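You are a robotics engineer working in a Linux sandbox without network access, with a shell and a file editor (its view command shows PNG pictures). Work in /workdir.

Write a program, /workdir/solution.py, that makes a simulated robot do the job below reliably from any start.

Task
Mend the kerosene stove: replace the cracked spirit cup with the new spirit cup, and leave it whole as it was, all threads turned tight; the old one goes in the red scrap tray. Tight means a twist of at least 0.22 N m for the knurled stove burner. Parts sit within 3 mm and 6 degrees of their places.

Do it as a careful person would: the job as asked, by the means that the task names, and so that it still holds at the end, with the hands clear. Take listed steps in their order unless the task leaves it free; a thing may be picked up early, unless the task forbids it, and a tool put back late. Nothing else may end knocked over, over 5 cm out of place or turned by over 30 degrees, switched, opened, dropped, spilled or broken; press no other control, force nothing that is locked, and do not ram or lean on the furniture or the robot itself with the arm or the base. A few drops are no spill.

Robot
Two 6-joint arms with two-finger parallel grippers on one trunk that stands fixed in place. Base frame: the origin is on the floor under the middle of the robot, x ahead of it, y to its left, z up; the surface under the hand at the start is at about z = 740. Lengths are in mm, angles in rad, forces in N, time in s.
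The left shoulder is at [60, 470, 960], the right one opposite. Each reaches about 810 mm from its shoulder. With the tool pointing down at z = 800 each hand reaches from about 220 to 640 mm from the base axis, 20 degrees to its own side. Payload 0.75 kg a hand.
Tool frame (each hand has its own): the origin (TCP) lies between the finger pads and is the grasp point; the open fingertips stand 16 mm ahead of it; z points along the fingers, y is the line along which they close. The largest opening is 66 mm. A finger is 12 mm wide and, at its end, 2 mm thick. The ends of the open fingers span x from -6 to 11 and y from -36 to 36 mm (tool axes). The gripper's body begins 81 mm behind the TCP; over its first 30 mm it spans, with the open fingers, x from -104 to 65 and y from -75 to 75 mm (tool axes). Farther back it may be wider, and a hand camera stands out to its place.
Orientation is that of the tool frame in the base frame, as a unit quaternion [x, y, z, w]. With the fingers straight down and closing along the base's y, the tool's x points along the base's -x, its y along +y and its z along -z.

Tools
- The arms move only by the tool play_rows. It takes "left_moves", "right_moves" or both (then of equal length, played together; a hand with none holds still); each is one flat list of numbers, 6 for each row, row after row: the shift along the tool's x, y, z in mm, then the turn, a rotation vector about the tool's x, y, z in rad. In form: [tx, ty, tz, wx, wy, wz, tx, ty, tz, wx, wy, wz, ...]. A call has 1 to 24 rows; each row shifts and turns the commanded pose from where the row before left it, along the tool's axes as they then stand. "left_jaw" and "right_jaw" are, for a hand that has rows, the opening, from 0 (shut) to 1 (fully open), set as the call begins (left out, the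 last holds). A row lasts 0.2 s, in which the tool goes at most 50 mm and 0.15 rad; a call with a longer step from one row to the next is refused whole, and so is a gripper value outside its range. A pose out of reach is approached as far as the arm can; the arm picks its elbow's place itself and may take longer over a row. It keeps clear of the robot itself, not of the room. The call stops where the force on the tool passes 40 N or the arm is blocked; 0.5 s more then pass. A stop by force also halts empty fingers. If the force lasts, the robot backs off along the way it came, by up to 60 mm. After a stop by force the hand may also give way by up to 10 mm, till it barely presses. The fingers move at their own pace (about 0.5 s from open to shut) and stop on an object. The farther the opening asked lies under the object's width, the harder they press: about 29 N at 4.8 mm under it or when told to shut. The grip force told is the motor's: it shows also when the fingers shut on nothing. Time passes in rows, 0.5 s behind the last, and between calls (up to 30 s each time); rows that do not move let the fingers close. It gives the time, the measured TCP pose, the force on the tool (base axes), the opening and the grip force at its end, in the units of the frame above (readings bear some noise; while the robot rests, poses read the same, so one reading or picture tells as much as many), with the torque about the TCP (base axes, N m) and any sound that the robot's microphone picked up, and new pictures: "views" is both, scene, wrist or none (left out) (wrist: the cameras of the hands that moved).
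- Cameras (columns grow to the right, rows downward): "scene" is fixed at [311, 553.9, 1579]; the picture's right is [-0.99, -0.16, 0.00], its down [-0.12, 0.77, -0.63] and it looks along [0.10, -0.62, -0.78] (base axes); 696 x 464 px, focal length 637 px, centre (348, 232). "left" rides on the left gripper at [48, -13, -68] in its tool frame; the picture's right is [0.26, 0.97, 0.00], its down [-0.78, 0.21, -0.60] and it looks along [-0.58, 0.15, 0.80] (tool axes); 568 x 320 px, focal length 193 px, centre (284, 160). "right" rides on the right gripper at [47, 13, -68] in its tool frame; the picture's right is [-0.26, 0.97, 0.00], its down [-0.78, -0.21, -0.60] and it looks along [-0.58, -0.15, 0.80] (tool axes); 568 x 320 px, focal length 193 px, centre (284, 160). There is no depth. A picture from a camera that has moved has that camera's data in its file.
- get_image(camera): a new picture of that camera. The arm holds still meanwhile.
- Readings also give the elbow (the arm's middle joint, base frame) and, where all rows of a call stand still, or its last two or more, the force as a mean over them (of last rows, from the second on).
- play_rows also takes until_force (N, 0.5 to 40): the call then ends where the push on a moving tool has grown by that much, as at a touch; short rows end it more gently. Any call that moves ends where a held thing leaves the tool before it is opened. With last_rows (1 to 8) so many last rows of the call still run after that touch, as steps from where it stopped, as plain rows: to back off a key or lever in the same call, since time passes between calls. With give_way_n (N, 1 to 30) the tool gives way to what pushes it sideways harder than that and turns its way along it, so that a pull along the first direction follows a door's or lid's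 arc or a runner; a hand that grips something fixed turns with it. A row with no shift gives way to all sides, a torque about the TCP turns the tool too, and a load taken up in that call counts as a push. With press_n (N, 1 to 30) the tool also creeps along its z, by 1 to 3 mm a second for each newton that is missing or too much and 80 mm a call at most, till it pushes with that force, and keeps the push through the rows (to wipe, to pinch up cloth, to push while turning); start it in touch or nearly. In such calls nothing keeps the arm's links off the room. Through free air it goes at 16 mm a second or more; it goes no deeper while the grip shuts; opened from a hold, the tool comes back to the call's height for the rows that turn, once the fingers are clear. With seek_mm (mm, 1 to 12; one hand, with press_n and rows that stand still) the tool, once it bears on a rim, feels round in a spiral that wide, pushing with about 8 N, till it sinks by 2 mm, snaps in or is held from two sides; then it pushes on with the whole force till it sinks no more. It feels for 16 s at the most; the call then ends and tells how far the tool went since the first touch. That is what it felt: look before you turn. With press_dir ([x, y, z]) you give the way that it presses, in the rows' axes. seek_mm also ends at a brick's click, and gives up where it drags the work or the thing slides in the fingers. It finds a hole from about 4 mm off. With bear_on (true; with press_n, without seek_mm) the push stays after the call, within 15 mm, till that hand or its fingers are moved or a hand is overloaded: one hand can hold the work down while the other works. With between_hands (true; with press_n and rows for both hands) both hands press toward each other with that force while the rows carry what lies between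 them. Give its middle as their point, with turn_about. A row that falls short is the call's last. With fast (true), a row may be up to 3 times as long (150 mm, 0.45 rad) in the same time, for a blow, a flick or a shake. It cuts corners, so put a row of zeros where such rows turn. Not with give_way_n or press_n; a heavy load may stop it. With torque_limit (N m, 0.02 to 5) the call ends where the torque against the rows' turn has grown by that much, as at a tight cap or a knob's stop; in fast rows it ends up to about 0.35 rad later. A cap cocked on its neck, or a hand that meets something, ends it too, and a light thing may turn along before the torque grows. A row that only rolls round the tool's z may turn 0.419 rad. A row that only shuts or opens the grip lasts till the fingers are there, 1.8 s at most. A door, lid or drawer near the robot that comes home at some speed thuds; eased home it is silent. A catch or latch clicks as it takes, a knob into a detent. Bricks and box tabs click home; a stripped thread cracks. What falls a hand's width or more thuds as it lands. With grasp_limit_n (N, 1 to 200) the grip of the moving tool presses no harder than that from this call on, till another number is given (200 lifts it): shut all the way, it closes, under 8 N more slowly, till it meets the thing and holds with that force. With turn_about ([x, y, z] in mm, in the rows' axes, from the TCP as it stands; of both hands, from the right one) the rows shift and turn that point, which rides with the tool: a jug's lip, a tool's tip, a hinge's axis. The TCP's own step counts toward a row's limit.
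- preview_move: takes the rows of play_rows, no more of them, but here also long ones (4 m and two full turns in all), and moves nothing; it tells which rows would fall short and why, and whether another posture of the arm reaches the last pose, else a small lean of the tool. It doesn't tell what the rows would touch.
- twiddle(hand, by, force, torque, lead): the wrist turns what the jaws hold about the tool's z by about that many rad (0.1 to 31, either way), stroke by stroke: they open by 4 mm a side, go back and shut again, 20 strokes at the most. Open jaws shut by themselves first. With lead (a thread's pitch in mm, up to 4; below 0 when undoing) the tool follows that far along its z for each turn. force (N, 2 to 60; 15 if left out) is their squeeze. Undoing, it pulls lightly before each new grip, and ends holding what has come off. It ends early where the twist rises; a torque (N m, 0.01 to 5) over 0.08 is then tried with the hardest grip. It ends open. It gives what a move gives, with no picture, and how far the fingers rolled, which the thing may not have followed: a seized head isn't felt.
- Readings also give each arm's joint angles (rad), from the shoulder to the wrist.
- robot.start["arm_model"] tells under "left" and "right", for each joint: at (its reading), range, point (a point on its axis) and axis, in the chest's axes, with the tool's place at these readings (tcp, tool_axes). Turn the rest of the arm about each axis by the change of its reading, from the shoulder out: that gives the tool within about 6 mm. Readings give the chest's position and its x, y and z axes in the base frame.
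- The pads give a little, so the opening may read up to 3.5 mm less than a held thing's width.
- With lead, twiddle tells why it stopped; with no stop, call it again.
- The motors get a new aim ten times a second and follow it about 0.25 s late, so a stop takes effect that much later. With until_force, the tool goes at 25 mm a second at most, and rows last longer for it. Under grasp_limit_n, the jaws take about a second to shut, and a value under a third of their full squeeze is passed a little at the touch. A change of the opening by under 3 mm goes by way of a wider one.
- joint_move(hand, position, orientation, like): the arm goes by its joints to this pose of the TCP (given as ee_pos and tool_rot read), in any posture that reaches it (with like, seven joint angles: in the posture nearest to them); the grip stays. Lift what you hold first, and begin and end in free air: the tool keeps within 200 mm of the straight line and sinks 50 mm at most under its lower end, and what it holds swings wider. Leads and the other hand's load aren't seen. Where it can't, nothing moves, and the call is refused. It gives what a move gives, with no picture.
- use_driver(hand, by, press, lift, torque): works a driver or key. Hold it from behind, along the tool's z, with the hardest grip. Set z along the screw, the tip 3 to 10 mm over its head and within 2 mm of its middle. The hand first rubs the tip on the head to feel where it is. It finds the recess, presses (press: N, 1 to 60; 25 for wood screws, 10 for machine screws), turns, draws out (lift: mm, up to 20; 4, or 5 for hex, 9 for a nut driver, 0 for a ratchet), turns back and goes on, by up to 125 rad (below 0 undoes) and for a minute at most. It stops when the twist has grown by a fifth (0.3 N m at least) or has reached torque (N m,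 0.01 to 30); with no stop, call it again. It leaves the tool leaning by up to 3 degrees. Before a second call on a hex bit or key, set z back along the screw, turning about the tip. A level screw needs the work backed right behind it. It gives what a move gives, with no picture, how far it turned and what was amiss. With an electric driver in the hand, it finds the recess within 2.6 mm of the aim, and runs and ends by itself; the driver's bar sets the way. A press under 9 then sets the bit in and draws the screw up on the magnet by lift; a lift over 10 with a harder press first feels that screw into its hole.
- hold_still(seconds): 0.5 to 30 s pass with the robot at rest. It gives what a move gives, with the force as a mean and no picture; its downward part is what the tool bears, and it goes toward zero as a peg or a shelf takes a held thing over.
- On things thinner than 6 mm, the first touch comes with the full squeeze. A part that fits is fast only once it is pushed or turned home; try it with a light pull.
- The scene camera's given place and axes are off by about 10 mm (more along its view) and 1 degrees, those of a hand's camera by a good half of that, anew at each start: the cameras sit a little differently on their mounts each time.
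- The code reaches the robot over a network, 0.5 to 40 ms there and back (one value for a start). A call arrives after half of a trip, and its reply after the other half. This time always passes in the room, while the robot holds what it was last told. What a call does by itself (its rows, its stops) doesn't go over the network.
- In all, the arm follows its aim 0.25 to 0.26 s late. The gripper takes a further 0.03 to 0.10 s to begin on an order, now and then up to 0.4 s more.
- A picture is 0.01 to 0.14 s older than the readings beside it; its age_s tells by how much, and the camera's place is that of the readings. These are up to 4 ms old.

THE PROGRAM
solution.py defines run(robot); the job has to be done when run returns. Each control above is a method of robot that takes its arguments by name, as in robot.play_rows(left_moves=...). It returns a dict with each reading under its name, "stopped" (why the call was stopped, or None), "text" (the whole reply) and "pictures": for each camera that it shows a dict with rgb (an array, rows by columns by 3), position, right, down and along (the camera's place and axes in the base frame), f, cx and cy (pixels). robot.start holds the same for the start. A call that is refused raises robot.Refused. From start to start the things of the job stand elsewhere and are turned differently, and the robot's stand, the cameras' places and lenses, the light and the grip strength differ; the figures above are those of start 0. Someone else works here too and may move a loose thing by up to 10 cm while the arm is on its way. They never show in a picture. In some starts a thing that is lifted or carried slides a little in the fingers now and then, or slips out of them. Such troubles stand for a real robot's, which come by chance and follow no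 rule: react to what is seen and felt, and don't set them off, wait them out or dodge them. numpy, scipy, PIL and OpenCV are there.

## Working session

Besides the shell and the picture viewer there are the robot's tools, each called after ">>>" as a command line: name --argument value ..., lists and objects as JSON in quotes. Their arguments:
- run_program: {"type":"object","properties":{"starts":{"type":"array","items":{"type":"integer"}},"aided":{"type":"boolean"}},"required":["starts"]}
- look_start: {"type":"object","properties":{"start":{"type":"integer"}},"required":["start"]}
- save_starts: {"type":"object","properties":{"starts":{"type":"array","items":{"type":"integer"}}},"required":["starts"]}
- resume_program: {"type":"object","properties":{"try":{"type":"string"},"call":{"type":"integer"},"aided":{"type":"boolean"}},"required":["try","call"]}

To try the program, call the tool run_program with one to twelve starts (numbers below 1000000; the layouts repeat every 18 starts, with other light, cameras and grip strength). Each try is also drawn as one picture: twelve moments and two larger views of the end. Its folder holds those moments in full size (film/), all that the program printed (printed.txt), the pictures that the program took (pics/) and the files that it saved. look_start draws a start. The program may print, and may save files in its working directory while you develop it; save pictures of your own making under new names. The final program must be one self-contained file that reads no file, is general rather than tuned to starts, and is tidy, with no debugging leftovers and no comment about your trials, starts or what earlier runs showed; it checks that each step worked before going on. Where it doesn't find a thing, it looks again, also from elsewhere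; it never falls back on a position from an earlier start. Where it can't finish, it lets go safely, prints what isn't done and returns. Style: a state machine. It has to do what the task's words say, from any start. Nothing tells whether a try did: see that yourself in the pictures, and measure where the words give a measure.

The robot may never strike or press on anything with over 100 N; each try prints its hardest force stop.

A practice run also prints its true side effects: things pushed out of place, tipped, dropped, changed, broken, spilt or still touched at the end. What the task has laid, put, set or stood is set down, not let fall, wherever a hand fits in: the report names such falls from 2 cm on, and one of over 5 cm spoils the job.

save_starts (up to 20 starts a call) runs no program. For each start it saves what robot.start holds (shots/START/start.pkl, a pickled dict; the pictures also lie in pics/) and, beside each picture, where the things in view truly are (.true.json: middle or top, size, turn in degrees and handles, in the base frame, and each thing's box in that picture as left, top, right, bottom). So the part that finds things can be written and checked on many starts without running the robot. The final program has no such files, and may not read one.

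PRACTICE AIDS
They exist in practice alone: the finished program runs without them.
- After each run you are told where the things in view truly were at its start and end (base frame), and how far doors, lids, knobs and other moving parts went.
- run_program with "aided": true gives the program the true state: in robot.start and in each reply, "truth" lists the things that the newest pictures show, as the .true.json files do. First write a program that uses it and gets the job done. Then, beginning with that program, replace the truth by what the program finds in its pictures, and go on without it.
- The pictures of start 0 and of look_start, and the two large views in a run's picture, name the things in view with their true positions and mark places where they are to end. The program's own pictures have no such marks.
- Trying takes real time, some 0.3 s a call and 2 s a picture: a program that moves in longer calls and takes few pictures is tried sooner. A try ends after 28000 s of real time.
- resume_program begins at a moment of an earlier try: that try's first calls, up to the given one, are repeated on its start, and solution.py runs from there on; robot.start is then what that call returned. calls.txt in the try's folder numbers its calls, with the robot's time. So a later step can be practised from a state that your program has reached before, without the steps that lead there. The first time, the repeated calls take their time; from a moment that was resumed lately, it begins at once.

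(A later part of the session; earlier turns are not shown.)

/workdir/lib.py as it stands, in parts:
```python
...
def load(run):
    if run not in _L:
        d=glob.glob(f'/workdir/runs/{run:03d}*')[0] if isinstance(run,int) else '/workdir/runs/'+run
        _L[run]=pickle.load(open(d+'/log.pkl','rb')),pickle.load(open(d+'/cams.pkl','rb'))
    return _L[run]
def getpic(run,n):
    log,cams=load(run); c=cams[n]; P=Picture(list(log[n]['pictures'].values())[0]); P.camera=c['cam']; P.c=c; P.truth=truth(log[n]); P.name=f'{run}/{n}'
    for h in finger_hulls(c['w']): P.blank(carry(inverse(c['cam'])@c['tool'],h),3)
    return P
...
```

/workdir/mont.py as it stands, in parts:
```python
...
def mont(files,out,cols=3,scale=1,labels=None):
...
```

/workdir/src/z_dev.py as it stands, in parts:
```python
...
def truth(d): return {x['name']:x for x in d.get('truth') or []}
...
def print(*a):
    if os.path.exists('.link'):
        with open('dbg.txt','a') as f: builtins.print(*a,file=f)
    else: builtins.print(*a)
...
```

```bash
cd /workdir && cat src/e_survey.py src/f_bench.py
```

```text
# ---------------------------------------------------------------- survey

GRATE_SEAT = 158.2
READING_SPREAD = np.r_[[0.3] * 3, [0.08 * DEG] * 3]


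class Survey:
    """One Gaussian estimate of both arms' errors and of where board, stove and grate stand, fed by pictures."""

    SLOTS = {"left": slice(0, 17), "right": slice(17, 34), "board": slice(34, 37), "stove": slice(37, 40),
             "grate": slice(40, 43)}
    SHAPES = {"board": BOARD, "stove": TANK, "grate": GRATE}

    def __init__(self):
        self.values = np.zeros(43)
        self.covariance = np.diag(np.r_[ERROR_SPREAD, ERROR_SPREAD, [300, 300, 1] * 3] ** 2)

    def errors(self, side):
        return self.values[self.SLOTS[side]]

    def place(self, name, values=None):
        x, y, yaw = (self.values if values is None else values)[self.SLOTS[name]]
        return level(x, y, BOARD_Z + GRATE_SEAT * (name == "grate"), yaw)

    def set_place(self, name, frame):
        self.values[self.SLOTS[name]] = *frame[:2, 3], yaw_of(frame)

    def doubt_stove(self, distance, angle):
        slot = self.SLOTS["stove"]
        self.covariance[slot, slot] += np.diag([distance, distance, angle]) ** 2

    def _fit(self, picture, scene, guess, reaches, screens=()):
        information = np.diag(np.r_[np.zeros(43), READING_SPREAD ** -2])
        information[:43, :43] = np.linalg.inv(self.covariance)
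        values, information, counts = picture.fit(scene, np.r_[guess, np.zeros(6)], np.r_[self.values, np.zeros(6)],
                                                  information, reaches, screens)
        return values, np.linalg.inv(information)[:43, :43], counts

    def camera(self, arm, values):
        errors = values[self.SLOTS[arm.side]]
        return nudged(arm.true_pose(arm.angles, errors) @ arm.mount(errors), np.r_[values[43:], np.zeros(6)][:6])

    def sight(self, arm, picture, names, guess=None, reaches=(4, 3, 2, 2), screens=(), shapes=SHAPES):
        """Fits the named things in the picture without taking the result over."""
        def scene(values):
            view = inverse(self.camera(arm, values))
            return [(shapes[name], view @ self.place(name, values)) for name in names]

        return self._fit(picture, scene, self.values if guess is None else guess, reaches, screens)

    def learn(self, arm, picture, names, **options):
        """Fits the named things and takes the result over if enough of their edges are found."""
        values, covariance, counts = self.sight(arm, picture, names, **options)
        good = counts[0, 0] >= 25 and np.all(counts[:, 0] >= 0.5 * counts[:, 1] - 4)
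        if good:
            self.values[:], self.covariance = values[:43], covariance
            picture.camera = self.camera(arm, values)
        return good

    def learn_mount(self, arm, picture):
        """Finds the camera's place on the hand from the outline of the fingers."""
        fingers, slot = finger_shape(arm.width), self.SLOTS[arm.side]
        picture.camera = arm.mount()
        _, frame = picture.search(fingers, [np.eye(4)], lattice(span(18, 1.5), span(14, 1), span(18, 1.5)), 3, DARK, least=1)
        _, frame = picture.search(fingers, [frame], lattice(span(3, 0.5), span(2, 0.5), span(3, 0.5)), 1, DARK, least=1)
        guess = self.values.copy()
        guess[slot][MOUNT][:3] -= frame[:3, 3]
        values, covariance, counts = self._fit(picture, lambda v: [(fingers, inverse(arm.mount(v[slot])))], guess, (4, 3, 2, 2))
        good = counts[0, 0] > 0.65 * max(counts[0, 1], 60)
        if good:
            self.values[:], self.covariance = values[:43], covariance
        arm.blank_fingers(picture)
        picture.camera = arm.tool @ arm.mount()
        return good

    def guess_for(self, arm, camera):
        """The estimate, with the wrist's zeros and the arm's shift changed so that the camera has that pose."""
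        guess = self.values.copy()
        errors = guess[self.SLOTS[arm.side]]
        for _ in range(3):
            errors[3:6] += np.linalg.solve(arm.forward(arm.angles)[1][3:, 3:], gap(camera, self.camera(arm, guess))[3:])
            errors[SHIFT] += gap(camera, self.camera(arm, guess))[:3]
        return guess

    @staticmethod
    def spot_ring(picture):
        """The rough place of the grate's dark ring, or None."""
        tiles = [level(x, y, BOARD_Z + GRATE_SEAT) for x in range(220, 700, 90) for y in range(-400, 700, 90)]
        score, frame = picture.search(RING, tiles, lattice(span(45, 3), span(45, 3), span(10, 10)), 1.5, DARK, least=0.75)
        return frame if score > 0.25 else None

    def register(self, arm, picture, ring):
        """From a close view, finds grate, stove and board one after the other, and the hand's true pose with them."""
        _, ring = picture.search(RING, [ring], lattice(span(48, 2), span(48, 2), span(20, 4)), 2, DARK)
        for name in self.SHAPES:
            self.set_place(name, ring)
        guess = self.guess_for(arm, raised(picture.camera, BOARD_Z + GRATE_SEAT - ring[2, 3]))

        def refine(names, **options):
            guess[:] = self.sight(arm, picture, names, guess, **options)[0][:43]
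            picture.camera = self.camera(arm, guess)

        def find(name, yaws, shifts, blur, tint=None, screens=(), near="grate"):
            frames = [at_height(self.place(near, guess), self.place(name)[2, 3]) @ level(0, 0, 0, yaw) for yaw in yaws]
            self.set_place(name, picture.search(self.SHAPES[name], frames, shifts, blur, tint, screens=screens, least=0.35)[1])
            guess[self.SLOTS[name]] = self.values[self.SLOTS[name]]

        refine(["grate"], reaches=(5, 4, 3, 3), shapes={"grate": RING})
        find("grate", span(30, 1) * DEG, lattice(span(1, 1), span(1, 1)), 1)
        refine(["grate"])
        find("board", span(90, 3) * DEG, lattice(span(100, 8), span(320, 8)), 4, WOOD)
        find("board", span(3, 0.5) * DEG, lattice(span(12, 2), span(12, 2)), 2, WOOD, near="board")
        refine(["grate", "board"], reaches=(12, 8, 6, 4, 3, 2))
        grate = [(GRATE, self.place("grate", guess))]
        find("stove", span(60, 0.5) * DEG, lattice(span(3, 1), span(3, 1)), 1, screens=grate)
        return self.learn(arm, picture, ["grate", "stove", "board"], guess=guess, reaches=(3, 3, 2, 2))

    def enrol(self, arm, picture, screens):
        """Finds the errors of the second arm from a picture of the board and stove, whose places are known."""
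        board, frames = self.place("board"), []
        for zeros in lattice(*[span(8, 2) * DEG] * 3):
            errors = arm.errors.copy()
            errors[3:6] = zeros
            frames.append(picture.camera @ inverse(arm.true_pose(arm.angles, errors) @ arm.mount()) @ board)
        _, frame = picture.search(BOARD, frames, lattice(*[span(10, 10)] * 3), 4, WOOD, least=0.35)
        guess = self.guess_for(arm, board @ inverse(frame) @ picture.camera)
        guess = self.sight(arm, picture, ["board"], guess, (12, 8, 6, 4, 3))[0][:43]
        picture.camera = self.camera(arm, guess)
        return self.learn(arm, picture, ["board", "stove"], guess=guess, reaches=(6, 4, 3, 2, 2), screens=screens)

    def follow_stove(self, arm, picture, riders, screens, wide=False):
        """Finds the stove anew near its last place; riders are (shape, height) of the parts on it."""
        last = frame = self.place("stove")
        for distance, angle, step in [(120, 60, 4)] * wide + [(12, 14, 2), (2, 2, 0.5)]:
            frames = [frame @ level(0, 0, 0, yaw) for yaw in span(angle, step) * DEG]
            _, frame = picture.search(TANK, frames, lattice(*[span(distance, step)] * 2), max(step, 1), screens=screens)
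        jump, guess, covariance = gap(frame, last), self.values.copy(), self.covariance.copy()
        guess[self.SLOTS["stove"]] = *frame[:2, 3], wrapped(yaw_of(frame), 120 * DEG)
        self.doubt_stove(0.2 + size(jump[:2]), 0.004 + abs(jump[5]))
        screens = [*screens, *((shape, raised(frame, height)) for shape, height in riders)]
        if self.learn(arm, picture, ["stove", "board"], guess=guess, screens=screens):
            return True
        self.covariance = covariance
        return False


# ---------------------------------------------------------------- the bench

WORK_YAW = -30 * DEG
TRAY_FLOOR = 4.0
TILTS = (0, -6, 6, -12, 12, -20, 20, -28, 28)


class Thing:
    """Something loose: how it looks, and where it was seen last."""

    def __init__(self, name, shape, paint, symmetry=0):
        self.name, self.shape, self.paint = name, shape, paint
        self.yaws = span(symmetry / 2, 5) * DEG
        self.radius, self.height = np.linalg.norm(shape.points[:, :2], axis=1).max(), shape.points[:, 2].max()
        self.cloud = shape.points[::3]
        self.frame = None


class Part(Thing):
    """A part of the stove.

    seat: height of its underside over the board when fitted; entry: how far above that it comes free; tips: where on
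    its height the fingertips go; across, opening: the jaws' width on it and round it; spot: its place on the board.
    """

    def __init__(self, name, shape, paint, seat, entry, tips, across, opening, spot, pad=3.0, symmetry=0):
        super().__init__(name, shape, paint, symmetry)
        self.seat, self.entry, self.tips, self.across, self.opening = seat, entry, tips, across, opening
        self.spot, self.pad = spot, pad

    def grip(self, yaw=WORK_YAW, tilt=0.0):
        """The tool's pose in the part's frame."""
        return pointing_down(0, 0, self.tips + 5, yaw) @ pose(axes=turn((0, tilt, 0))) @ pose((-self.pad, 0, -11))


class Bench:
    """What stands where, and where a hand has room."""

    def __init__(self):
        self.survey = Survey()
        cup = dict(seat=84, entry=18, tips=3, across=49.3, opening=57, spot=(-90, 110))
        self.old_cup, self.new_cup = Part("cracked cup", CUP, GREEN, **cup), Part("new cup", CUP, BRASS, **cup)
        self.burner = Part("burner", BURNER, BRASS, 86, 16, 20, 37, 47, (-30, 190), pad=0)
        self.grate = Part("grate", GRATE, BLACK, GRATE_SEAT, 10, 7.5, 31.5, 48, (55, 295), symmetry=60)
        upper = [self.burner,
                 Part("wind collar", COLLAR, STEEL, 119.2, 14, 7, 57, FULLY_OPEN, (-85, 300)),
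                 Part("inner cap", INNER_CAP, COPPER, 125.9, 7.5, 8, 22.2, 33, (35, 170)),
                 Part("outer cap", OUTER_CAP, STEEL, 121.2, 27, 18, 35.2, 44, (105, 165)),
                 self.grate]
        self.stack, self.mended = [self.old_cup, *upper], [self.new_cup, *upper]
        self.tray = Thing("scrap tray", TRAY, RED, symmetry=180)
        self.things = [self.tray, self.old_cup, *self.mended]
        self.lifted = None

    @property
    def stove(self):
        return self.survey.place("stove")

    @property
    def board(self):
        return self.survey.place("board")

    def seat(self, part):
        return raised(self.stove, part.seat)

    def placed(self, but=None):
        """Shapes and poses of the things that stand somewhere known."""
        return [(thing.shape, level(*self.seat(thing)[:3, 3], yaw_of(thing.frame)) if thing in self.stack else thing.frame)
                for thing in self.things if thing not in (but, self.lifted) and thing.frame is not None]

    def obstacles(self, but=None):
        return np.vstack([carry(self.stove, STOVE_CLOUD), carry(self.board, BOARD_PEG),
                          *(carry(frame, shape.points[::3]) for shape, frame in self.placed(but))])

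    def in_tray(self, thing):
        if thing.frame is None or thing in self.stack:
            return False
        middle = carry(inverse(self.tray.frame) @ thing.frame, UP * thing.height / 2)
        return bool(np.all(np.abs(middle) < (45, 35, 26)))

    def best_pose(self, arm, part, choices, opening):
        """Of (cost, tool pose) pairs, the cheapest pose that is within reach and leaves the hand room, or None."""
        leaflet = carry(self.board, lattice([BOARD_HALF[0] + 55], span(380, 20), [30, 90, 150, 210]))
        obstacles, boxes = np.vstack([self.obstacles(part), leaflet]), hand_boxes(arm.side, opening)
        corners = np.array([corner for box in boxes[-2:] for corner in itertools.product(*box.T)])
        least, best = np.inf, None
        for cost, tool in sorted(choices, key=lambda choice: choice[0]):
            if cost >= least:
                break
            if arm.slack(tool) > 4:
                room = min(clearance(tool, boxes, obstacles), carry(tool, corners)[:, 2].min() - BOARD_Z + 8)
                cost += 3 * max(22 - room, 0)
                if room > 7 and cost < least and arm.reaches(tool):
                    least, best = cost, tool
        return best

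    def grasp_pose(self, arm, part, frame, tilts=TILTS):
        """How to grasp the part where it stands, or None."""
        yaws = span(180, 60 if part is self.grate else 10)
        choices = [(abs(yaw) / 6 + 4 * abs(tilt), frame @ part.grip(WORK_YAW + yaw * DEG, tilt * DEG))
                   for yaw in yaws for tilt in tilts]
        return self.best_pose(arm, part, choices, part.opening + 4)

    def release_pose(self, arm, part, held, place, tilts=(0,)):
        """How to set the held part down at that place, or None."""
        upright = level(0, 0, 0, -yaw_of(inverse(held))) @ inverse(held)
        ahead = WORK_YAW if arm.side == "left" else -WORK_YAW
        choices = [(abs(yaw) / 6 + 4 * abs(tilt), level(*place, ahead + yaw * DEG)
                    @ pose(UP * part.radius * np.sin(abs(tilt) * DEG), turn((0, tilt * DEG, 0))) @ upright)
                   for yaw in span(180, 15) for tilt in tilts]
        return self.best_pose(arm, part, choices, part.opening)

    def free_spot(self, arm, part, held, taker):
        """A bare place on the board where the arm can set the part down and the taker can pick it up, or None."""
        spots = carry(self.board, lattice(*(np.arange(-half, half, 12) for half in BOARD_HALF - part.radius - 10)))
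        obstacles = self.obstacles(part)
        room = np.linalg.norm(spots[:, None, :2] - obstacles[:, :2], axis=2).min(1) - part.radius
        wished = carry(self.board, (*part.spot, 0))
        costs = np.linalg.norm(spots - wished, axis=1) + 6 * np.maximum(40 - room, 0)
        for spot in spots[room > 18][np.argsort(costs[room > 18])]:
            if all(hand.slack(level(*spot) @ part.grip()) > 12 for hand in (arm, taker)) \
                    and self.release_pose(arm, part, held, spot) is not None \
                    and self.grasp_pose(taker, part, level(*spot), tilts=[0]) is not None:
                return spot
        raise Trouble(f"there is no room for the {part.name}")

    def tray_pose(self, arm, held, tilts=TILTS):
        """How to set the cracked cup down in the tray, or None."""
        toward = np.sign(carry(inverse(self.tray.frame), arm.shoulder)) * [16, 8, 0]
        for shift, allowed in ((0 * toward, [0]), (toward, tilts)):
            tool = self.release_pose(arm, self.old_cup, held, carry(self.tray.frame, shift + UP * TRAY_FLOOR), allowed)
            if tool is not None:
                return tool
        return None

    def fitting_pose(self, part, held):
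        """The tool's pose at which the held part sits on its seat."""
        yaw = WORK_YAW - yaw_of(inverse(held))
        if part is self.grate:
            yaw -= wrapped(yaw, 60 * DEG)
        return self.seat(part) @ level(0, 0, 0, yaw) @ inverse(held)

    def scrapper(self, left, right):
        """The arm that reaches the tray with the least tilt."""
        held = inverse(self.old_cup.grip())
        for count, arm in itertools.product((3, 5, 9), (left, right)):
            if self.tray_pose(arm, held, TILTS[:count]) is not None:
                return arm
        raise Trouble("the tray is out of reach")

    def taker(self, part, left, right):
        """The arm that is to pick the part up, and how."""
        arms = (right, left) if part is self.old_cup and self.scrapper(left, right) is right else (left, right)
        for count, arm in itertools.product((3, 5, 9), arms):
            tool = self.grasp_pose(arm, part, level(*part.frame[:3, 3], yaw_of(part.frame)), TILTS[:count])
            if tool is not None:
                return arm, tool
        raise Trouble(f"no hand gets at the {part.name}")

    def crossing(self, arm, goal, load):
        """The ends of the lowest level way on which the hand and its load clear everything, up to over the goal."""
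        boxes = hand_boxes(arm.side, arm.width if len(load) else FULLY_OPEN)
        if len(load):
            boxes = np.vstack([boxes, [[load.min(0), load.max(0)]]])
        start, change, obstacles = arm.tool, arm.solve(arm.drawn_in(goal)) - arm.angles, self.obstacles()
        shares = np.linspace(0, 1, 2 + int(size(gap(goal, start)[:2]) / 15 + abs(change[5]) / 0.15))
        attitudes = [arm.true_pose(arm.angles + t * change, arm.errors)[:3, :3] for t in shares]
        for z in max(start[2, 3], goal[2, 3]) + np.arange(0, 260, 6):
            ends = [arm.drawn_in(at_height(frame, z)) for frame in (start, goal)]
            if all(clearance(pose((1 - t) * ends[0][:3, 3] + t * ends[1][:3, 3], axes), boxes, obstacles) > 16
                   for t, axes in zip(shares, attitudes)):
                break
        return ends


def clearance(tool, boxes, obstacles):
    points = carry(inverse(tool), obstacles)[:, None]
    return np.linalg.norm(np.maximum(np.maximum(boxes[:, 0] - points, points - boxes[:, 1]), 0), axis=2).min()
```

```bash
cd /workdir && cat src/g_job.py src/z_dev.py go.py mk.py last.sh
```

```text
# ---------------------------------------------------------------- skills

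SURE = 0.55
STROKE = 240 * DEG


class Worker:
    """The arms' skills. One arm works at a time; held is the pose of its part in the tool frame, or None."""

    def __init__(self, robot):
        self.robot, self.bench = robot, Bench()
        self.survey = self.bench.survey
        self.left, self.right = (Arm(robot, side, self.survey.errors(side)) for side in ("left", "right"))
        self.arm, self.part, self.held = self.left, None, None
        self.right_enrolled = False

    def travel(self, goal, **options):
        """Goes up, across and down to the pose; an empty hand opens once it is up."""
        load = [] if self.held is None else carry(self.held, self.part.cloud)
        up, over = self.bench.crossing(self.arm, goal, load)
        if up[2, 3] > self.arm.tool[2, 3] + 3:
            self.arm.move(up, step=20, rest=0)
        jaw = FULLY_OPEN if self.held is None else None
        if over[2, 3] > goal[2, 3] + 3:
            self.arm.move(over, rest=0, jaw=jaw)
        self.arm.move(goal, step=22, **{"jaw": jaw, **options})

    def use(self, arm):
        """Sends the other arm home; the right arm finds its bearings when it is first needed."""
        if arm is not self.arm:
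            self.travel(self.arm.home)
            self.arm = arm
        x, y = self.bench.stove[:2, 3]
        for back, aside, yaw in [(40, 190, 30), (80, 230, -15), (0, 150, 0), (60, 260, 50)]:
            if arm is self.left or self.right_enrolled:
                return
            self.travel(pointing_down(x - back, y - aside, 1020, yaw * DEG))
            picture = arm.snapshot()
            self.right_enrolled = self.survey.learn_mount(arm, picture) and self.survey.enrol(arm, picture, self.bench.placed())
        if not self.right_enrolled:
            raise Trouble("the right hand's camera doesn't find the board")

    def carried(self):
        return [] if self.held is None else [(self.part.shape, self.arm.tool @ self.held)]

    def screens(self, thing):
        return [(TANK, self.bench.stove), *self.bench.placed(but=thing), *self.carried()]

    def see_stove(self, picture):
        """Brings the stove's place up to date, from higher up if it is not where it was; tells how far it has moved."""
        before, riders = self.bench.stove, [(part.shape, part.seat) for part in self.bench.stack]
        seen = self.survey.follow_stove(self.arm, picture, riders, self.carried())
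        for back, yaw in () if seen else ((0, -30), (60, 30), (-30, -100)):
            self.travel(pointing_down(before[0, 3] - back, before[1, 3], 1020, yaw * DEG))
            seen = self.survey.follow_stove(self.arm, self.arm.look(), riders, self.carried(), wide=True)
            if seen:
                return np.inf
        if not seen:
            raise Trouble("the stove is not to be seen")
        return size(gap(self.bench.stove, before)[:2])

    def see_held(self, picture):
        """Measures how the part sits in the fingers."""
        part, camera, picture.camera = self.part, picture.camera, self.arm.mount()
        grips = [inverse(part.grip(yaw_of(inverse(self.held)), tilt)) for tilt in span(56, 4) * DEG]
        quality, held = picture.find(part, grips, lattice(span(10, 1), [0], span(12, 1)), (2, 0.4, 2, 0.6, 2.5, 1),
                                     expected=self.held, tries=12)
        picture.camera = camera
        if quality < SURE - 0.1:
            raise Trouble(f"the {part.name} is not to be seen in the hand")
        self.held = held

    def see_on_stove(self, picture, part):
        """Looks for the part at and round its seat, also askew; tells whether it is there."""
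        seat = self.bench.seat(part) @ level(0, 0, 0, yaw_of(part.frame) - yaw_of(self.bench.stove))
        screens = self.bench.placed(but=part)
        quality, frame = picture.find(part, [seat @ level(0, 0, 0, yaw) for yaw in part.yaws],
                                      lattice(span(3, 1), span(3, 1), np.arange(0, part.entry + 2, 2)),
                                      (0.7, 0.7, 2, 1.5, 1.5, 3), screens, expected=seat)
        if quality >= SURE:
            part.frame = frame
        return quality >= SURE

    def spot(self, picture, thing):
        """Looks for a loose thing, first where it was and then all over the board; tells whether it is seen."""
        spread, screens, quality = (3, 3, 1.5, 1, 1, 4), self.screens(thing), 0
        if thing.frame is not None:
            quality, frame = picture.find(thing, [thing.frame], lattice(span(12, 1), span(12, 1)), spread, screens, thing.frame)
        if quality < SURE + 0.1:
            tiles = carry(self.bench.board, lattice(span(140, 70), span(420, 70)))
            tiles = tiles[picture.shows(tiles, margin=60)]
            frames = [level(*tile, yaw) for tile in tiles for yaw in thing.yaws[1::2] if thing.yaws.any()] or [level(*tile) for tile in tiles]
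            elsewhere = picture.find(thing, frames, lattice(span(35, 2.5), span(35, 2.5)), spread, screens, tries=10)
            if elsewhere[0] > quality + 0.05:
                quality, frame = elsewhere
        if quality >= SURE:
            thing.frame = frame
        return quality >= SURE

    def search(self, thing):
        """Looks for a loose thing from one viewpoint after another, beginning near its last place."""
        near = (self.bench.board @ pose((0, -150, 0)) if thing.frame is None else thing.frame)[:3, 3]
        points = sorted(carry(self.bench.board, lattice([-70, 70], span(240, 160) + 80)[:]), key=lambda point: size(point - near))
        for number, point in enumerate([near, *points]):
            self.travel(pointing_down(point[0], point[1], 1010, (0, -60, 60)[number % 3] * DEG))
            if self.spot(self.arm.look(), thing):
                return
        raise Trouble(f"the {thing.name} is not to be seen")

    def reach_round(self, tool):
        """Brings the open fingers round the part."""
        above = tool @ pose((0, 0, self.part.tips - self.part.height - 5))
        self.arm.settle(above, tolerance=1.3, height_tolerance=3, step=12, jaw=self.part.opening)
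        self.arm.settle(tool, step=5)

    def close(self):
        self.arm.jaws(0)
        if abs(self.arm.width - self.part.across) > 3.5:
            raise Trouble(f"the fingers have missed the {self.part.name}")

    def lift(self, height):
        """Takes the gripped part straight up."""
        self.held = inverse(self.arm.tool) @ self.part.frame
        self.bench.lifted = self.part
        self.arm.move(raised(self.arm.tool, height), step=4)
        if self.arm.width < self.part.across - 8:
            raise Trouble(f"the {self.part.name} has slipped")

    def let_go(self):
        """Opens the fingers without a push on them and draws them back till the part is in view."""
        if self.held is not None:
            self.part.frame, self.held, self.bench.lifted = self.arm.tool @ self.held, None, None
        self.arm.relax()
        self.arm.jaws(self.part.opening)
        self.arm.move(self.arm.tool @ pose((0, 0, self.part.tips - self.part.height - 25)), step=8)

    def over_stove(self):
        """Takes the empty hand over the part's seat and gives a picture from there."""
        for _ in range(3):
            self.travel(raised(self.bench.seat(self.part) @ self.part.grip(), self.part.height - self.part.tips + 30))
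            picture = self.arm.look()
            if self.see_stove(picture) < 12:
                return picture
        raise Trouble("the stove doesn't stay in place")

    def misfit(self):
        """How far the part is off its seat: sideways and upward in mm, and its lean in degrees."""
        offset = inverse(self.bench.seat(self.part)) @ self.part.frame
        return np.array([size(offset[:2, 3]), offset[2, 3], lean_of(offset) / DEG])


# ---------------------------------------------------------------- states

class Job(Worker):
    """The state machine. Each method is a state and returns the next one."""

    def survey_bench(self):
        self.right.move(self.right.home)
        picture = Picture(self.robot.start["pictures"]["left"])
        for x, y, yaw in ((330, 150, 0), (400, 50, 30), (400, 280, -30), (300, 0, 0)):
            self.survey.learn_mount(self.left, picture)
            ring = self.survey.spot_ring(picture)
            if ring is not None:
                self.left.move(pointing_down(ring[0, 3] - 20, ring[1, 3], 1010, yaw * DEG))
                if self.survey.register(self.left, self.left.look(), ring):
                    return self.look_round
            self.left.move(pointing_down(x, y, 1100, yaw * DEG))
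            picture = self.left.snapshot()
        self.reason = "the stove was not found"
        return self.report

    def look_round(self):
        bench, views = self.bench, 0
        for x, y, z, yaw in ((-60, 170, 990, -70), (-30, 0, 990, 60), (-40, -60, 990, -10), (0, 0, 980, -90)):
            self.left.move(bench.stove @ pointing_down(x, y, z - BOARD_Z, yaw * DEG))
            picture = self.left.snapshot()
            self.survey.learn_mount(self.left, picture)
            views += self.survey.learn(self.left, picture, ["grate", "stove", "board"], reaches=(8, 6, 4, 3, 2, 2))
            if views == 3:
                break
        for part in bench.stack:
            part.frame = bench.seat(part)
        bench.grate.frame = self.survey.place("grate")
        for thing in (bench.tray, bench.new_cup):
            self.spot(picture, thing)
        return self.choose

    def choose(self):
        bench = self.bench
        for thing in (bench.tray, bench.new_cup):
            if thing.frame is None:
                self.search(thing)
        if bench.stack != bench.mended[:len(bench.stack)]:
            self.part = bench.stack[-1]
            return self.unscrew if self.part is bench.burner else self.take_off
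        if not bench.in_tray(bench.old_cup):
            self.part = bench.old_cup
        elif len(bench.stack) < len(bench.mended):
            self.part = bench.mended[len(bench.stack)]
        else:
            return self.inspect
        return self.pick_up

    def unscrew(self):
        self.use(self.left)
        self.over_stove()
        start = self.bench.seat(self.part) @ self.part.grip(WORK_YAW - STROKE / 2)
        self.arm.roll(-STROKE / 2)
        self.reach_round(start)
        for stroke in range(5):
            if stroke:
                self.arm.relax()
                self.arm.jaws(self.part.opening)
                self.arm.roll(-STROKE)
                self.arm.settle(raised(start, stroke), tolerance=1, step=5)
            self.close()
            self.arm.roll(STROKE, rate=0.22)
        self.let_go()
        return self.take_off

    def take_off(self):
        part, bench = self.part, self.bench
        self.use(self.left)
        if not self.see_on_stove(self.over_stove(), part):
            raise Trouble(f"the {part.name} is not to be seen on the stove")
        yaw = yaw_of(bench.stove) + wrapped(yaw_of(part.frame) - yaw_of(bench.stove), 60 * DEG) * (part is bench.grate)
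        self.reach_round(level(*part.frame[:3, 3], yaw) @ part.grip())
        self.close()
        bench.stack.remove(part)
        self.lift(part.entry + 8)
        return self.deliver

    def pick_up(self):
        part, bench = self.part, self.bench
        arm, tool = self.bench.taker(part, self.left, self.right)
        self.use(arm)
        self.travel(raised(tool, part.height - part.tips + 35))
        before = part.frame
        if not self.spot(arm.look(), part):
            self.search(part)
            return self.pick_up
        if size(gap(part.frame, before) * [1, 1, 1, 50, 50, 50]) > 10:
            return self.pick_up
        self.reach_round(nudged(tool, gap(part.frame, before) * [1, 1, 1, 0, 0, 1]))
        self.close()
        self.lift(12)
        return self.deliver

    def deliver(self):
        bench = self.bench
        if self.part is bench.old_cup:
            return self.scrap
        due = bench.stack + [self.part] == bench.mended[:len(bench.stack) + 1]
        return self.fit if due and self.arm is self.left else self.put_aside

    def put_aside(self):
        part, bench, arm = self.part, self.bench, self.arm
        taker = bench.scrapper(self.left, self.right) if part is bench.old_cup else self.left
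        place = bench.free_spot(arm, part, self.held, taker)
        self.travel(raised(bench.release_pose(arm, part, self.held, place), 22))
        self.see_held(arm.look())
        tool = bench.release_pose(arm, part, self.held, place)
        if tool is None:
            raise Trouble(f"the {part.name} has shifted in the fingers")
        arm.move(raised(tool, 5), step=8)
        if arm.touch_down(tool) > 7:
            raise Trouble(f"something lies under the {part.name}")
        self.let_go()
        if not self.spot(arm.look(), part):
            self.search(part)
        return self.choose

    def scrap(self):
        bench, arm = self.bench, self.arm
        tool = bench.tray_pose(arm, self.held) if arm is bench.scrapper(self.left, self.right) else None
        if tool is None:
            return self.put_aside
        self.travel(raised(tool, 70))
        before, picture = bench.tray.frame, arm.look()
        self.see_held(picture)
        if not self.spot(picture, bench.tray):
            self.search(bench.tray)
            return self.scrap
        tool = bench.tray_pose(arm, self.held)
        if tool is None or size(gap(bench.tray.frame, before)[:2]) > 12:
            return self.scrap
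        self.travel(raised(tool, 8))
        if arm.touch_down(tool) > 10:
            raise Trouble("the cracked cup doesn't get down into the tray")
        self.let_go()
        if not self.spot(arm.look(), self.part):
            self.search(self.part)
        return self.choose

    def fit(self):
        part, bench, arm = self.part, self.bench, self.arm
        self.travel(raised(bench.fitting_pose(part, self.held), part.entry + 16))
        picture = arm.look()
        self.see_held(picture)
        if self.see_stove(picture) > 12:
            return self.fit
        tool = bench.fitting_pose(part, self.held)
        arm.settle(raised(tool, part.entry + 3), tolerance=0.5, step=5)
        arm.move(raised(tool, 2), step=2.5, free=False)
        if arm.touch_down(tool) > (7.5 if part is bench.burner else 2.5):
            raise Trouble(f"the {part.name} doesn't go down on its seat")
        self.let_go()
        bench.stack.append(part)
        return self.screw_in if part is bench.burner else self.check_seat

    def screw_in(self):
        return None

    def check_seat(self):
        if self.see_on_stove(self.over_stove(), self.part) and np.all(self.misfit() < (2.2, 2.2, 4)):
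            return self.choose
        raise Trouble(f"the {self.part.name} doesn't sit in its place")

    def inspect(self):
        return None

    def report(self):
        return None

# ---- dev hooks
import pickle, time, os, traceback
np.set_printoptions(precision=2,suppress=True,linewidth=200)
class Tap:
    def __init__(s,robot): s._r=robot; s.start=robot.start; s.Refused=robot.Refused; s.log=[dict(robot.start,call='start')]; s.n=0
    def __getattr__(s,k):
        f=getattr(s._r,k)
        def g(**a):
            d=f(**a); s.n+=1; e=dict(d,call=k,args=a,n=s.n); s.log.append(e)
            if d.get('stopped'): print('   STOP',s.n,d['stopped'])
            x={k:v for k,v in d.items() if k not in s.start and 'mean force' not in k and 'allow a turn' not in k and k!='taken' and 'stop' not in k}
            if x: print('   EXTRA',s.n,x)
            return d
        return g
def truth(d): return {x['name']:x for x in d.get('truth') or []}
FITS=[]
_fit=Picture.fit
def fit(self,scene,start,mean,information,reaches,screens=()):
    r=_fit(self,scene,start,mean,information,reaches,screens)
    if not hasattr(self,'marks'): self.marks=[]
    self.marks.append(self.outline(scene(r[0]),self.viewed(screens))[2]); self.counts=r[2]
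    return r
Picture.fit=fit
def show(P,name,last=1,box=None,k=2):
    im=cv2.resize(np.clip(255*(P.rgb/255).clip(0)**.75,0,255).astype(np.uint8),None,fx=k,fy=k,interpolation=cv2.INTER_CUBIC)
    for m,c in zip(getattr(P,'marks',[])[::-1][:last],[(0,255,0),(0,255,255),(255,0,255)]*5):
        for p in m: cv2.circle(im,(int((p[0]+.5)*k),int((p[1]+.5)*k)),1,c,-1)
    if box: im=im[box[1]*k:box[3]*k,box[0]*k:box[2]*k]
    if name: cv2.imwrite(name,im[...,::-1])
    return im
import builtins
def print(*a):
    if os.path.exists('.link'):
        with open('dbg.txt','a') as f: builtins.print(*a,file=f)
    else: builtins.print(*a)
def tr(robot,*keys):
    for d in robot.log[::-1]:
        if d.get('pictures'):
            for n,t in truth(d).items():
                if any(k in n for k in keys): print('      T',n,t['centre'],t['size'],'yaw',t.get('yaw'),'tilt',t.get('tilt'))
            return

K=np.array([1,1,1,57.3,57.3,57.3]); CAMS={}; STATES={}
def snap(J,state):
    simple={k:v for k,v in J.__dict__.items() if k not in('robot','bench','survey','left','right','arm','part') and not callable(v)}
    return pickle.loads(pickle.dumps(dict(v=J.survey.values,c=J.survey.covariance,arms=[(a.command,a.droop) for a in (J.left,J.right)],simple=simple,arm=J.arm.side,part=J.part and J.part.name,
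        frames={t.name:t.frame for t in J.bench.things},stack=[p.name for p in J.bench.stack],state=state)))
def unsnap(J,s):
    J.survey.values[:]=s['v']; J.survey.covariance=s['c']; n={t.name:t for t in J.bench.things}
    for a,(c,d) in zip((J.left,J.right),s['arms']): a.command,a.droop=c,d
    J.__dict__.update(s['simple']); J.arm=getattr(J,s['arm']); J.part=n.get(s['part']); J.bench.stack=[n[k] for k in s['stack']]
    for k,f in s['frames'].items(): n[k].frame=f
    J.bench.lifted=None if J.held is None else J.part
    return s['state'] and getattr(J,s['state'])
def wrap(cls,name,after):
    f=getattr(cls,name)
    def g(s,*a,**k):
        r=f(s,*a,**k); after(s,r,*a,**k); return r
    setattr(cls,name,g)
JOB=[]
def _pic(s,P):
    if JOB: CAMS[s.robot.n]=dict(cam=s.tool@s.mount(),tool=s.tool,w=s.width,snap=snap(JOB[0],None))
    P.n=s.robot.n
def nn(P): return getattr(P,'n',0)
def fr(f): return '-' if f is None else '%s lean %.1f yaw %.1f'%(f[:3,3].round(1),min(lean_of(f),np.pi-lean_of(f))/DEG,yaw_of(f)/DEG)
wrap(Arm,'snapshot',_pic)
wrap(Picture,'find',lambda P,r,t,fs,*a,**k:print('    find',nn(P),t.name,len(fs),'q %.2f'%r[0],fr(r[1])))
wrap(Survey,'learn',lambda S,r,arm,P,names,**k:print('    learn',nn(P),arm.side,r,getattr(P,'counts',np.zeros(1)).ravel(),S.values[37:40]*[1,1,57.3],'cam',(gap(P.camera,arm.tool@arm.mount())*K).round(1)))
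wrap(Arm,'touch_down',lambda A,r,g,*a,**k:print('    touch',A.robot.n,'%.1f'%r,(gap(g,A.tool)*K).round(1),A.force.round(1)))
wrap(Arm,'settle',lambda A,r,g,*a,**k:print('    settle',A.robot.n,(gap(g,A.tool)*K).round(1)))
wrap(Worker,'close',lambda W,r,*a:print('    close',W.robot.n,W.arm.width,W.arm.reply[W.arm.side+'_finger_force']))
wrap(Worker,'lift',lambda W,r,*a:print('    lift',W.robot.n,W.arm.width,W.arm.force))
def dump(robot):
    pickle.dump(robot.log,open('log.pkl','wb')); pickle.dump(CAMS,open('cams.pkl','wb')); pickle.dump(STATES,open('states.pkl','wb'))
def boot(robot):
    robot=Tap(robot); J=Job(robot); JOB.append(J); state=J.survey_bench
    if 'STATE' in globals(): state=unsnap(J,STATE); robot.n=CALL; robot.log=[robot.log[0]]*(CALL+1)
    return robot,J,state
def enter(J,state):
    STATES[J.robot.n]=snap(J,state.__name__); print(J.robot.n,'%.0fs'%J.arm.reply['time_s'],state.__name__,J.part and J.part.name)
def run(robot):
    robot,J,state=boot(robot)
    try:
        while state and robot.n<900: enter(J,state); state=state()
    except Exception: print(traceback.format_exc())
    finally: dump(robot)
import sys,glob,base64,pickle
s=''.join(open(f).read() for f in sorted(glob.glob('src/*.py')))
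for f in sys.argv[1:]:
    if ':' in f:
        r,n=f.split(':'); st=pickle.load(open(f'runs/{r}/states.pkl','rb'))[int(n)]
        s+="CALL=%s\nSTATE=pickle.loads(__import__('base64').b64decode(%r))\n"%(n,base64.b64encode(pickle.dumps(st)))
    else: s+=open(f).read()
open('solution.py','w').write(s)
D=$(ls -d runs/* | tail -1); echo $D; cat $D/dbg.txt; ls $D/pics | grep -v json | tr '\n' ' '; tail -1 $D/calls.txt
```

```bash
cd /workdir && cat lib.py s1.py mont.py; sh last.sh; cat runs/013_start0/printed.txt | head -30; ls runs/013_start0
```

```text
import glob,pickle
exec(''.join(open(f).read() for f in sorted(glob.glob('/workdir/src/*.py'))))
from mont import mont
_L={}
def load(run):
    if run not in _L:
        d=glob.glob(f'/workdir/runs/{run:03d}*')[0] if isinstance(run,int) else '/workdir/runs/'+run
        _L[run]=pickle.load(open(d+'/log.pkl','rb')),pickle.load(open(d+'/cams.pkl','rb'))
    return _L[run]
def getpic(run,n):
    log,cams=load(run); c=cams[n]; P=Picture(list(log[n]['pictures'].values())[0]); P.camera=c['cam']; P.c=c; P.truth=truth(log[n]); P.name=f'{run}/{n}'
    for h in finger_hulls(c['w']): P.blank(carry(inverse(c['cam'])@c['tool'],h),3)
    return P
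def draw(P,bodies,k=3,half=None,screens=()):
    px=P.outline(bodies,screens)[2]; P.marks=[px]
    if half is None: return show(P,None,k=k)
    c=(px.min(0)+px.max(0))/2 if len(px) else np.array([284,160]); x=int(np.clip(c[0]-half,0,568-2*half)); y=int(np.clip(c[1]-half,0,320-2*half))
    return show(P,None,box=(x,y,x+2*half,y+2*half),k=k)
def bundle(views,x0,sig,reaches=(6,5,4,3,3,2,2,1.5,1.5)):
    """views: list of (P, fn(x)->bodies in camera frame, indices of x that matter)"""
    x=x0.copy()
    for reach in reaches:
        H=np.diag(sig**-2.); b=H@(x0-x); stats=[]
        for P,fn,idx in views:
            B=fn(x); owner,own,px,nr=P.outline(B); eyes=[inverse(f)[:3,3] for s,f in B]
            al=lambda B:np.vstack([P.project(carry(f,s.edges(e)[0])) for (s,f),e in zip(B,eyes)])
            A=al(B); sel=np.linalg.norm(A[None]-px[:,None],axis=2).argmin(1)
            o,fd=P.match(px,nr,reach); J=np.zeros((len(px),len(x)))
            for i in idx:
                y=x.copy(); y[i]+=1e-5; A2=al(fn(y))
                if len(A2)==len(A): J[:,i]=((A2-A)[sel]*nr).sum(1)/1e-5
            w=fd*solitude(px,nr)/(1+(3*o/reach)**2)/.49
            H+=J.T@(J*w[:,None]); b+=J.T@(w*o); m=fd&(abs(o)<1); stats.append(f'{P.name}:{m.sum()}/{len(m)}:{o[m].std():.2f}')
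        x+=np.linalg.solve(H,b)
    print(*stats); return x,np.sqrt(np.diag(np.linalg.inv(H)))
from lib import *
import sys
M={
'inner':(lambda p:Shape().turned([(0,0),(p[0],0),(p[0],p[1]),(p[2],p[3]),(0,p[3])],[1,2,3],[1],40),[11.5,20.5,10,22],126,[(8,3),(7,51),(7,49)],[(8,6),(8,8)],138),
'outer':(lambda p:Shape().turned([(0,0),(p[0],0),(p[0],p[1]),(p[2],p[3]),(0,p[3])],[1,2,3],[1],48),[18,29,15,32],121,[(7,34),(7,30),(7,28)],[(7,38)],143),
'collar':(lambda p:Shape().turned([(p[0],0),(p[1],0),(p[2],p[3]),(p[2],p[4]),(p[5],p[4]),(p[5],p[6]),(p[7],p[8]),(p[0],p[8]),(p[0],0)],[0,2,3,4,6,7],[2],60),[15.7,23,29,6,23,27.6,7,22,2],119,[(8,23),(8,31),(8,6)],[(8,34),(8,36)],129),
'burner':(lambda p:Shape().turned([(0,0),(p[0],0),(p[0],p[1]),(p[2],p[1]),(p[2],p[3]),(p[4],p[3]),(p[4],p[5]),(p[6],p[7]),(p[8],p[7]),(p[8],p[9]),(p[10],p[11]),(0,p[11])],[1,3,4,5,6,7,8,9,10],[1,3],48),[9,17,18.6,33,15,38.5,13.5,40,8.5,45.5,7.2,47],86,[(8,51),(9,11),(8,48)],[(12,16),(12,20)],106),
'cup':(lambda p:Shape().turned([(p[0],0),(p[1],0),(p[2],p[3]),(p[4],p[3]),(p[5],p[6]),(p[0],p[6]),(p[0],0)],[0,1,2,3,5],[1],60),[5.5,24,25,14,23.5,23,2],84,[(12,47),(12,38)],[(12,52),(12,54)],88),
}
ims=[]
for name in sys.argv[1:]:
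    mk,p0,seat,on,held,tip=M[name]; n=len(p0); views=[]; x0=list(p0); sig=[.5]*n
    if name=='collar': sig[2]=.02
    if name=='cup': sig[2]=.05
    for r,c in on+held:
        P=getpic(r,c); k=len(x0); x0+=[0]*6
        if (r,c) in on:
            t=[v for q,v in P.truth.items() if ('burner' in q or 'cracked' in q or 'collar' in q) and v['centre'][2]>800][0]['centre']
            F=level(t[0]+.64,t[1]-11.2,BOARD_Z+seat); sig+=[1,1,.3,.003,.003,1e-5]
        else: F=P.c['tool']@pose(({'burner':0,'cup':11}.get(name,3),0,16+tip-seat),DOWNWARD); sig+=[1,.3,1.5,.01,.01,1e-5]
        views.append((P,lambda x,P=P,F=F,k=k:[(mk(x[:n]),inverse(P.camera)@nudged(F,x[k:k+6]))],list(range(n))+list(range(k,k+5))))
    x,s=bundle(views,np.array(x0,float),np.array(sig)); print(name,x[:n],s[:n]); print(x[n:].reshape(-1,6)[:,:5]*[1,1,1,57,57])
    ims+=[draw(P,fn(x),3,75) for P,fn,_ in (views[0],views[-1])]
mont(ims,'v/a.png',4)
import sys, numpy as np
from PIL import Image, ImageDraw
def mont(files,out,cols=3,scale=1,labels=None):
    ims=[Image.open(f).convert('RGB') if isinstance(f,str) else Image.fromarray(f) for f in files]
    ims=[i.resize((int(i.width*scale),int(i.height*scale)),Image.LANCZOS) for i in ims]
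    w=max(i.width for i in ims);h=max(i.height for i in ims)
    rows=(len(ims)+cols-1)//cols
    M=Image.new('RGB',(w*cols,h*rows))
    for k,i in enumerate(ims):
        d=ImageDraw.Draw(i); d.text((3,3),labels[k] if labels else (files[k][-28:] if isinstance(files[k],str) else str(k)),fill=(255,255,0))
        M.paste(i,((k%cols)*w,(k//cols)*h))
    M.save(out)
if __name__=='__main__':
    mont(sys.argv[4:],sys.argv[1],int(sys.argv[2]),float(sys.argv[3]))
runs/013_start0
0 0s survey_bench None
    learn 3 left True [274 353  90 150  47  49] [404.78 118.93  -0.84] cam [ 0.  0.  0. -0.  0. -0.]
3 8s look_round None
    learn 5 left True [245 358 104 155  53  58] [404.96 118.23  -1.12] cam [-0.   0.1 -0.   0.   0.  -0. ]
    learn 7 left True [249 308  50  92  53  54] [404.76 118.06  -1.27] cam [ 0.2 -0.2  0.1 -0.   0.   0. ]
    learn 9 left True [217 284  92 167  44  47] [404.97 117.36  -1.26] cam [-0.3 -0.   0.   0.   0.   0.1]
    find 9 scrap tray 972 q 0.95 [446.5 -65.3 749.6] lean 1.4 yaw -1.4
    find 9 new cup 54 q 0.77 [339.3 -83.6 747.9] lean 0.9 yaw -0.0
9 22s choose None
9 22s take_off grate
    learn 12 left True [ 83 113  33  36] [404.93 117.75  -1.15] cam [ 0.  -0.2 -0.  -0.  -0.  -0. ]
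    find 12 grate 13 q 0.80 [404.8 117.9 907.4] lean 0.1 yaw -1.2
    settle 13 [ 0.1 -0.8 -0.8 -0.1 -0.2  0.1]
    settle 15 [-0.1 -0.3  1.1 -0.  -0.2 -0.3]
    close 16 34.7 29.4
    lift 17 34.7 [-0.1 -0.5 -5.8]
17 42s deliver grate
17 42s put_aside grate
    find 21 grate 29 q 0.84 [ 2.3  0.1 21.8] lean 0.4 yaw -30.1
    touch 23 2.7 [-0.3  1.4 -2.7  0.2 -0.1  0.3] [-8.2 -0.5  9. ]
    find 27 grate 1 q 0.87 [447.7 413.5 751.6] lean 0.2 yaw 14.9
27 57s choose grate
27 57s take_off outer cap
    learn 30 left True [124 149  36  36] [405.01 117.88  -1.1 ] cam [-0.  -0.1 -0.2 -0.  -0.  -0. ]
    find 30 outer cap 1 q 0.87 [405.2 117.7 870.3] lean 0.4 yaw -1.3
    settle 32 [-0.  -0.2  2.6 -0.1 -0.3 -0. ]
    settle 36 [-0.5  0.4  1.1  0.2 -0.1 -0.1]
    close 37 34.3 28.9
    lift 38 34.3 [-0.1 -0.8 -4.5]
38 74s deliver outer cap
38 74s put_aside outer cap
    find 42 outer cap 29 q 1.00 [ 3.4  0.3 33.2] lean 0.3 yaw -29.7
    touch 44 1.4 [-1.6  1.3 -1.4  0.2  0.4  0.1] [ 3.7 -2.6  7.8]
    find 48 outer cap 1 q 0.93 [491.4 278.2 750.2] lean 0.5 yaw -60.4
48 88s choose outer cap
48 88s take_off inner cap
    learn 51 left True [124 157  37  37] [405.22 118.25  -1.04] cam [ 0.  -0.1 -0.2  0.  -0.  -0.1]
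    find 51 inner cap 1 q 0.95 [405.4 118.2 874.9] lean 0.2 yaw -1.3
    settle 52 [-0.8 -0.6  0.7 -0.1  0.2 -0.4]
    settle 53 [ 0.2  0.5 -1.8  0.2 -0.1  0.4]
    close 54 21.8 28.7
    lift 55 21.8 [-0.6  0.2 -3.2]
55 99s deliver inner cap
55 99s put_aside inner cap
    find 59 inner cap 29 q 1.01 [ 3.3  0.1 25.8] lean 0.7 yaw -30.2
    touch 61 0.8 [-0.4  1.  -0.8 -0.  -0.3  0. ] [-6.5  3.   6.9]
    find 65 inner cap 1 q 0.94 [422.1 285.8 751.2] lean 0.1 yaw 0.2
65 112s choose inner cap
65 112s take_off wind collar
    learn 68 left True [122 152  35  35] [405.05 118.19  -1.07] cam [ 0.  0. -0.  0. -0. -0.]
    find 68 wind collar 1 q 0.73 [404.8 117.6 866.9] lean 0.8 yaw -1.3
    settle 69 [-1.1 -0.5  0.2  0.   0.4 -0.1]
    settle 77 [ 0.5 -0.5  2.3 -0.1 -0.3 -0.1]
    close 78 56.2 29.2
   STOP 79 stopped in row 8 (left hand): the held thing left the tool; the commanded pose is now the measured one
Traceback (most recent call last):
  File "solution.py", line 1380, in run
    while state and robot.n<900: enter(J,state); state=state()
                                                       ~~~~~^^
  File "solution.py", line 1202, in take_off
    self.lift(part.entry + 8)
    ~~~~~~~~~^^^^^^^^^^^^^^^^
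  File "solution.py", line 1354, in g
    r=f(s,*a,**k); after(s,r,*a,**k); return r
  File "solution.py", line 1097, in lift
    self.arm.move(raised(self.arm.tool, height), step=4)
    ~~~~~~~~~~~~~^^^^^^^^^^^^^^^^^^^^^^^^^^^^^^^^^^^^^^^
  File "solution.py", line 581, in move
    self.drive(wanted - self.droop + PLAY * np.clip((wanted - self.angles) / 0.003, -1, 1), step, **options)
    ~~~~~~~~~~^^^^^^^^^^^^^^^^^^^^^^^^^^^^^^^^^^^^^^^^^^^^^^^^^^^^^^^^^^^^^^^^^^^^^^^^^^^^^^^^^^^^^^^^^^^^^^
  File "solution.py", line 572, in drive
    self.play(rows + [np.zeros(6)] * rest, **options)
    ~~~~~~~~~^^^^^^^^^^^^^^^^^^^^^^^^^^^^^^^^^^^^^^^^
  File "solution.py", line 556, in play
    raise Trouble(stop)
<run_path>.Trouble: stopped in row 8 (left hand): the held thing left the tool; the commanded pose is now the measured one

000_left.png 000_right.png 000_scene.png 004_left.png 007_left.png 009_left.png 012_left.png 016_left.png 028_left.png 035_left.png 039_left.png 054_left.png 062_left.png 065_left.png 075_left.png 083_left.png 086_left.png 79 130.5 s play_rows
calls.txt
cams.pkl
dbg.txt
film
film.png
log.pkl
pics
printed.txt
solution.py
states.pkl
```

View /workdir/start0/pics/000_scene.png

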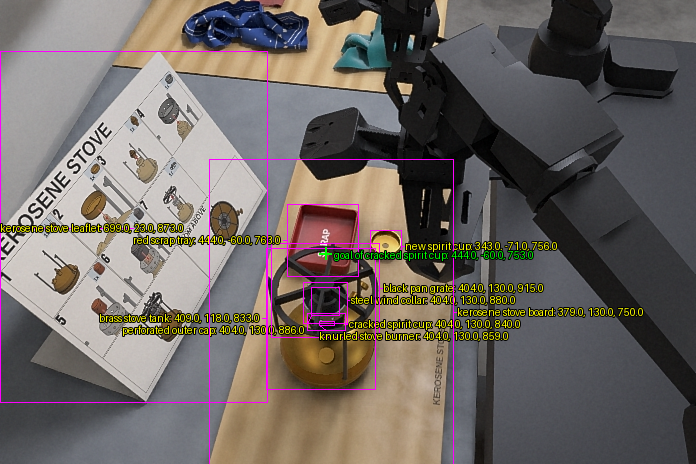

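```bash
cd /workdir && rm -f v/a.png && cat > t10.py <<'E'
from lib import *
ims=[]
for r,c in [(13,68),(8,31),(8,34),(8,36)]:
    P=getpic(r,c); print([ (k,v['centre'],v['size']) for k,v in P.truth.items() if 'collar' in k])
    im=cv2.resize(np.clip(255*(P.rgb/255).clip(0)**.75,0,255).astype(np.uint8),None,fx=3,fy=3,interpolation=cv2.INTER_CUBIC)
    ims.append(im[40*3:260*3,160*3:400*3])
mont(ims,'v/a.png',2)
log,_=load(13)
for n in range(69,80): print(n,log[n]['left_ee_pos'],log[n]['left_ft_force'],log[n]['left_gripper_width'])
E
python3 t10.py
```

```text
[('steel wind collar', [404.0, 129.0, 880.0], [58.0, 58.0, 23.0])]
[('steel wind collar', [403.0, 131.0, 880.0], [58.0, 58.0, 23.0])]
[('steel wind collar', [404.0, 130.0, 945.0], [58.0, 58.0, 23.0])]
[('steel wind collar', [292.0, 437.0, 947.0], [58.0, 58.0, 23.0])]
69 [412.6, 132.8, 907.4] [1.6, -0.8, 2.8] 65.9
70 [410.8, 133.2, 887.1] [1.0, -0.8, 2.4] 65.9
71 [411.0, 133.0, 885.4] [0.5, -0.5, 2.3] 65.9
72 [411.0, 132.9, 885.2] [-0.8, 0.5, 1.4] 65.9
73 [411.2, 131.5, 883.8] [2.1, -2.3, 1.2] 65.9
74 [409.2, 133.3, 883.7] [-2.1, 1.5, -0.1] 65.9
75 [411.9, 132.3, 883.9] [5.7, -5.7, -1.4] 65.9
76 [411.4, 131.8, 883.9] [4.2, -5.6, -1.6] 65.9
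77 [410.8, 132.7, 884.6] [3.2, -2.0, -2.1] 65.9
78 [410.9, 132.9, 885.0] [2.6, -2.9, 0.6] 56.2
79 [411.7, 132.3, 910.4] [-0.8, 1.9, -0.7] 0.0
```

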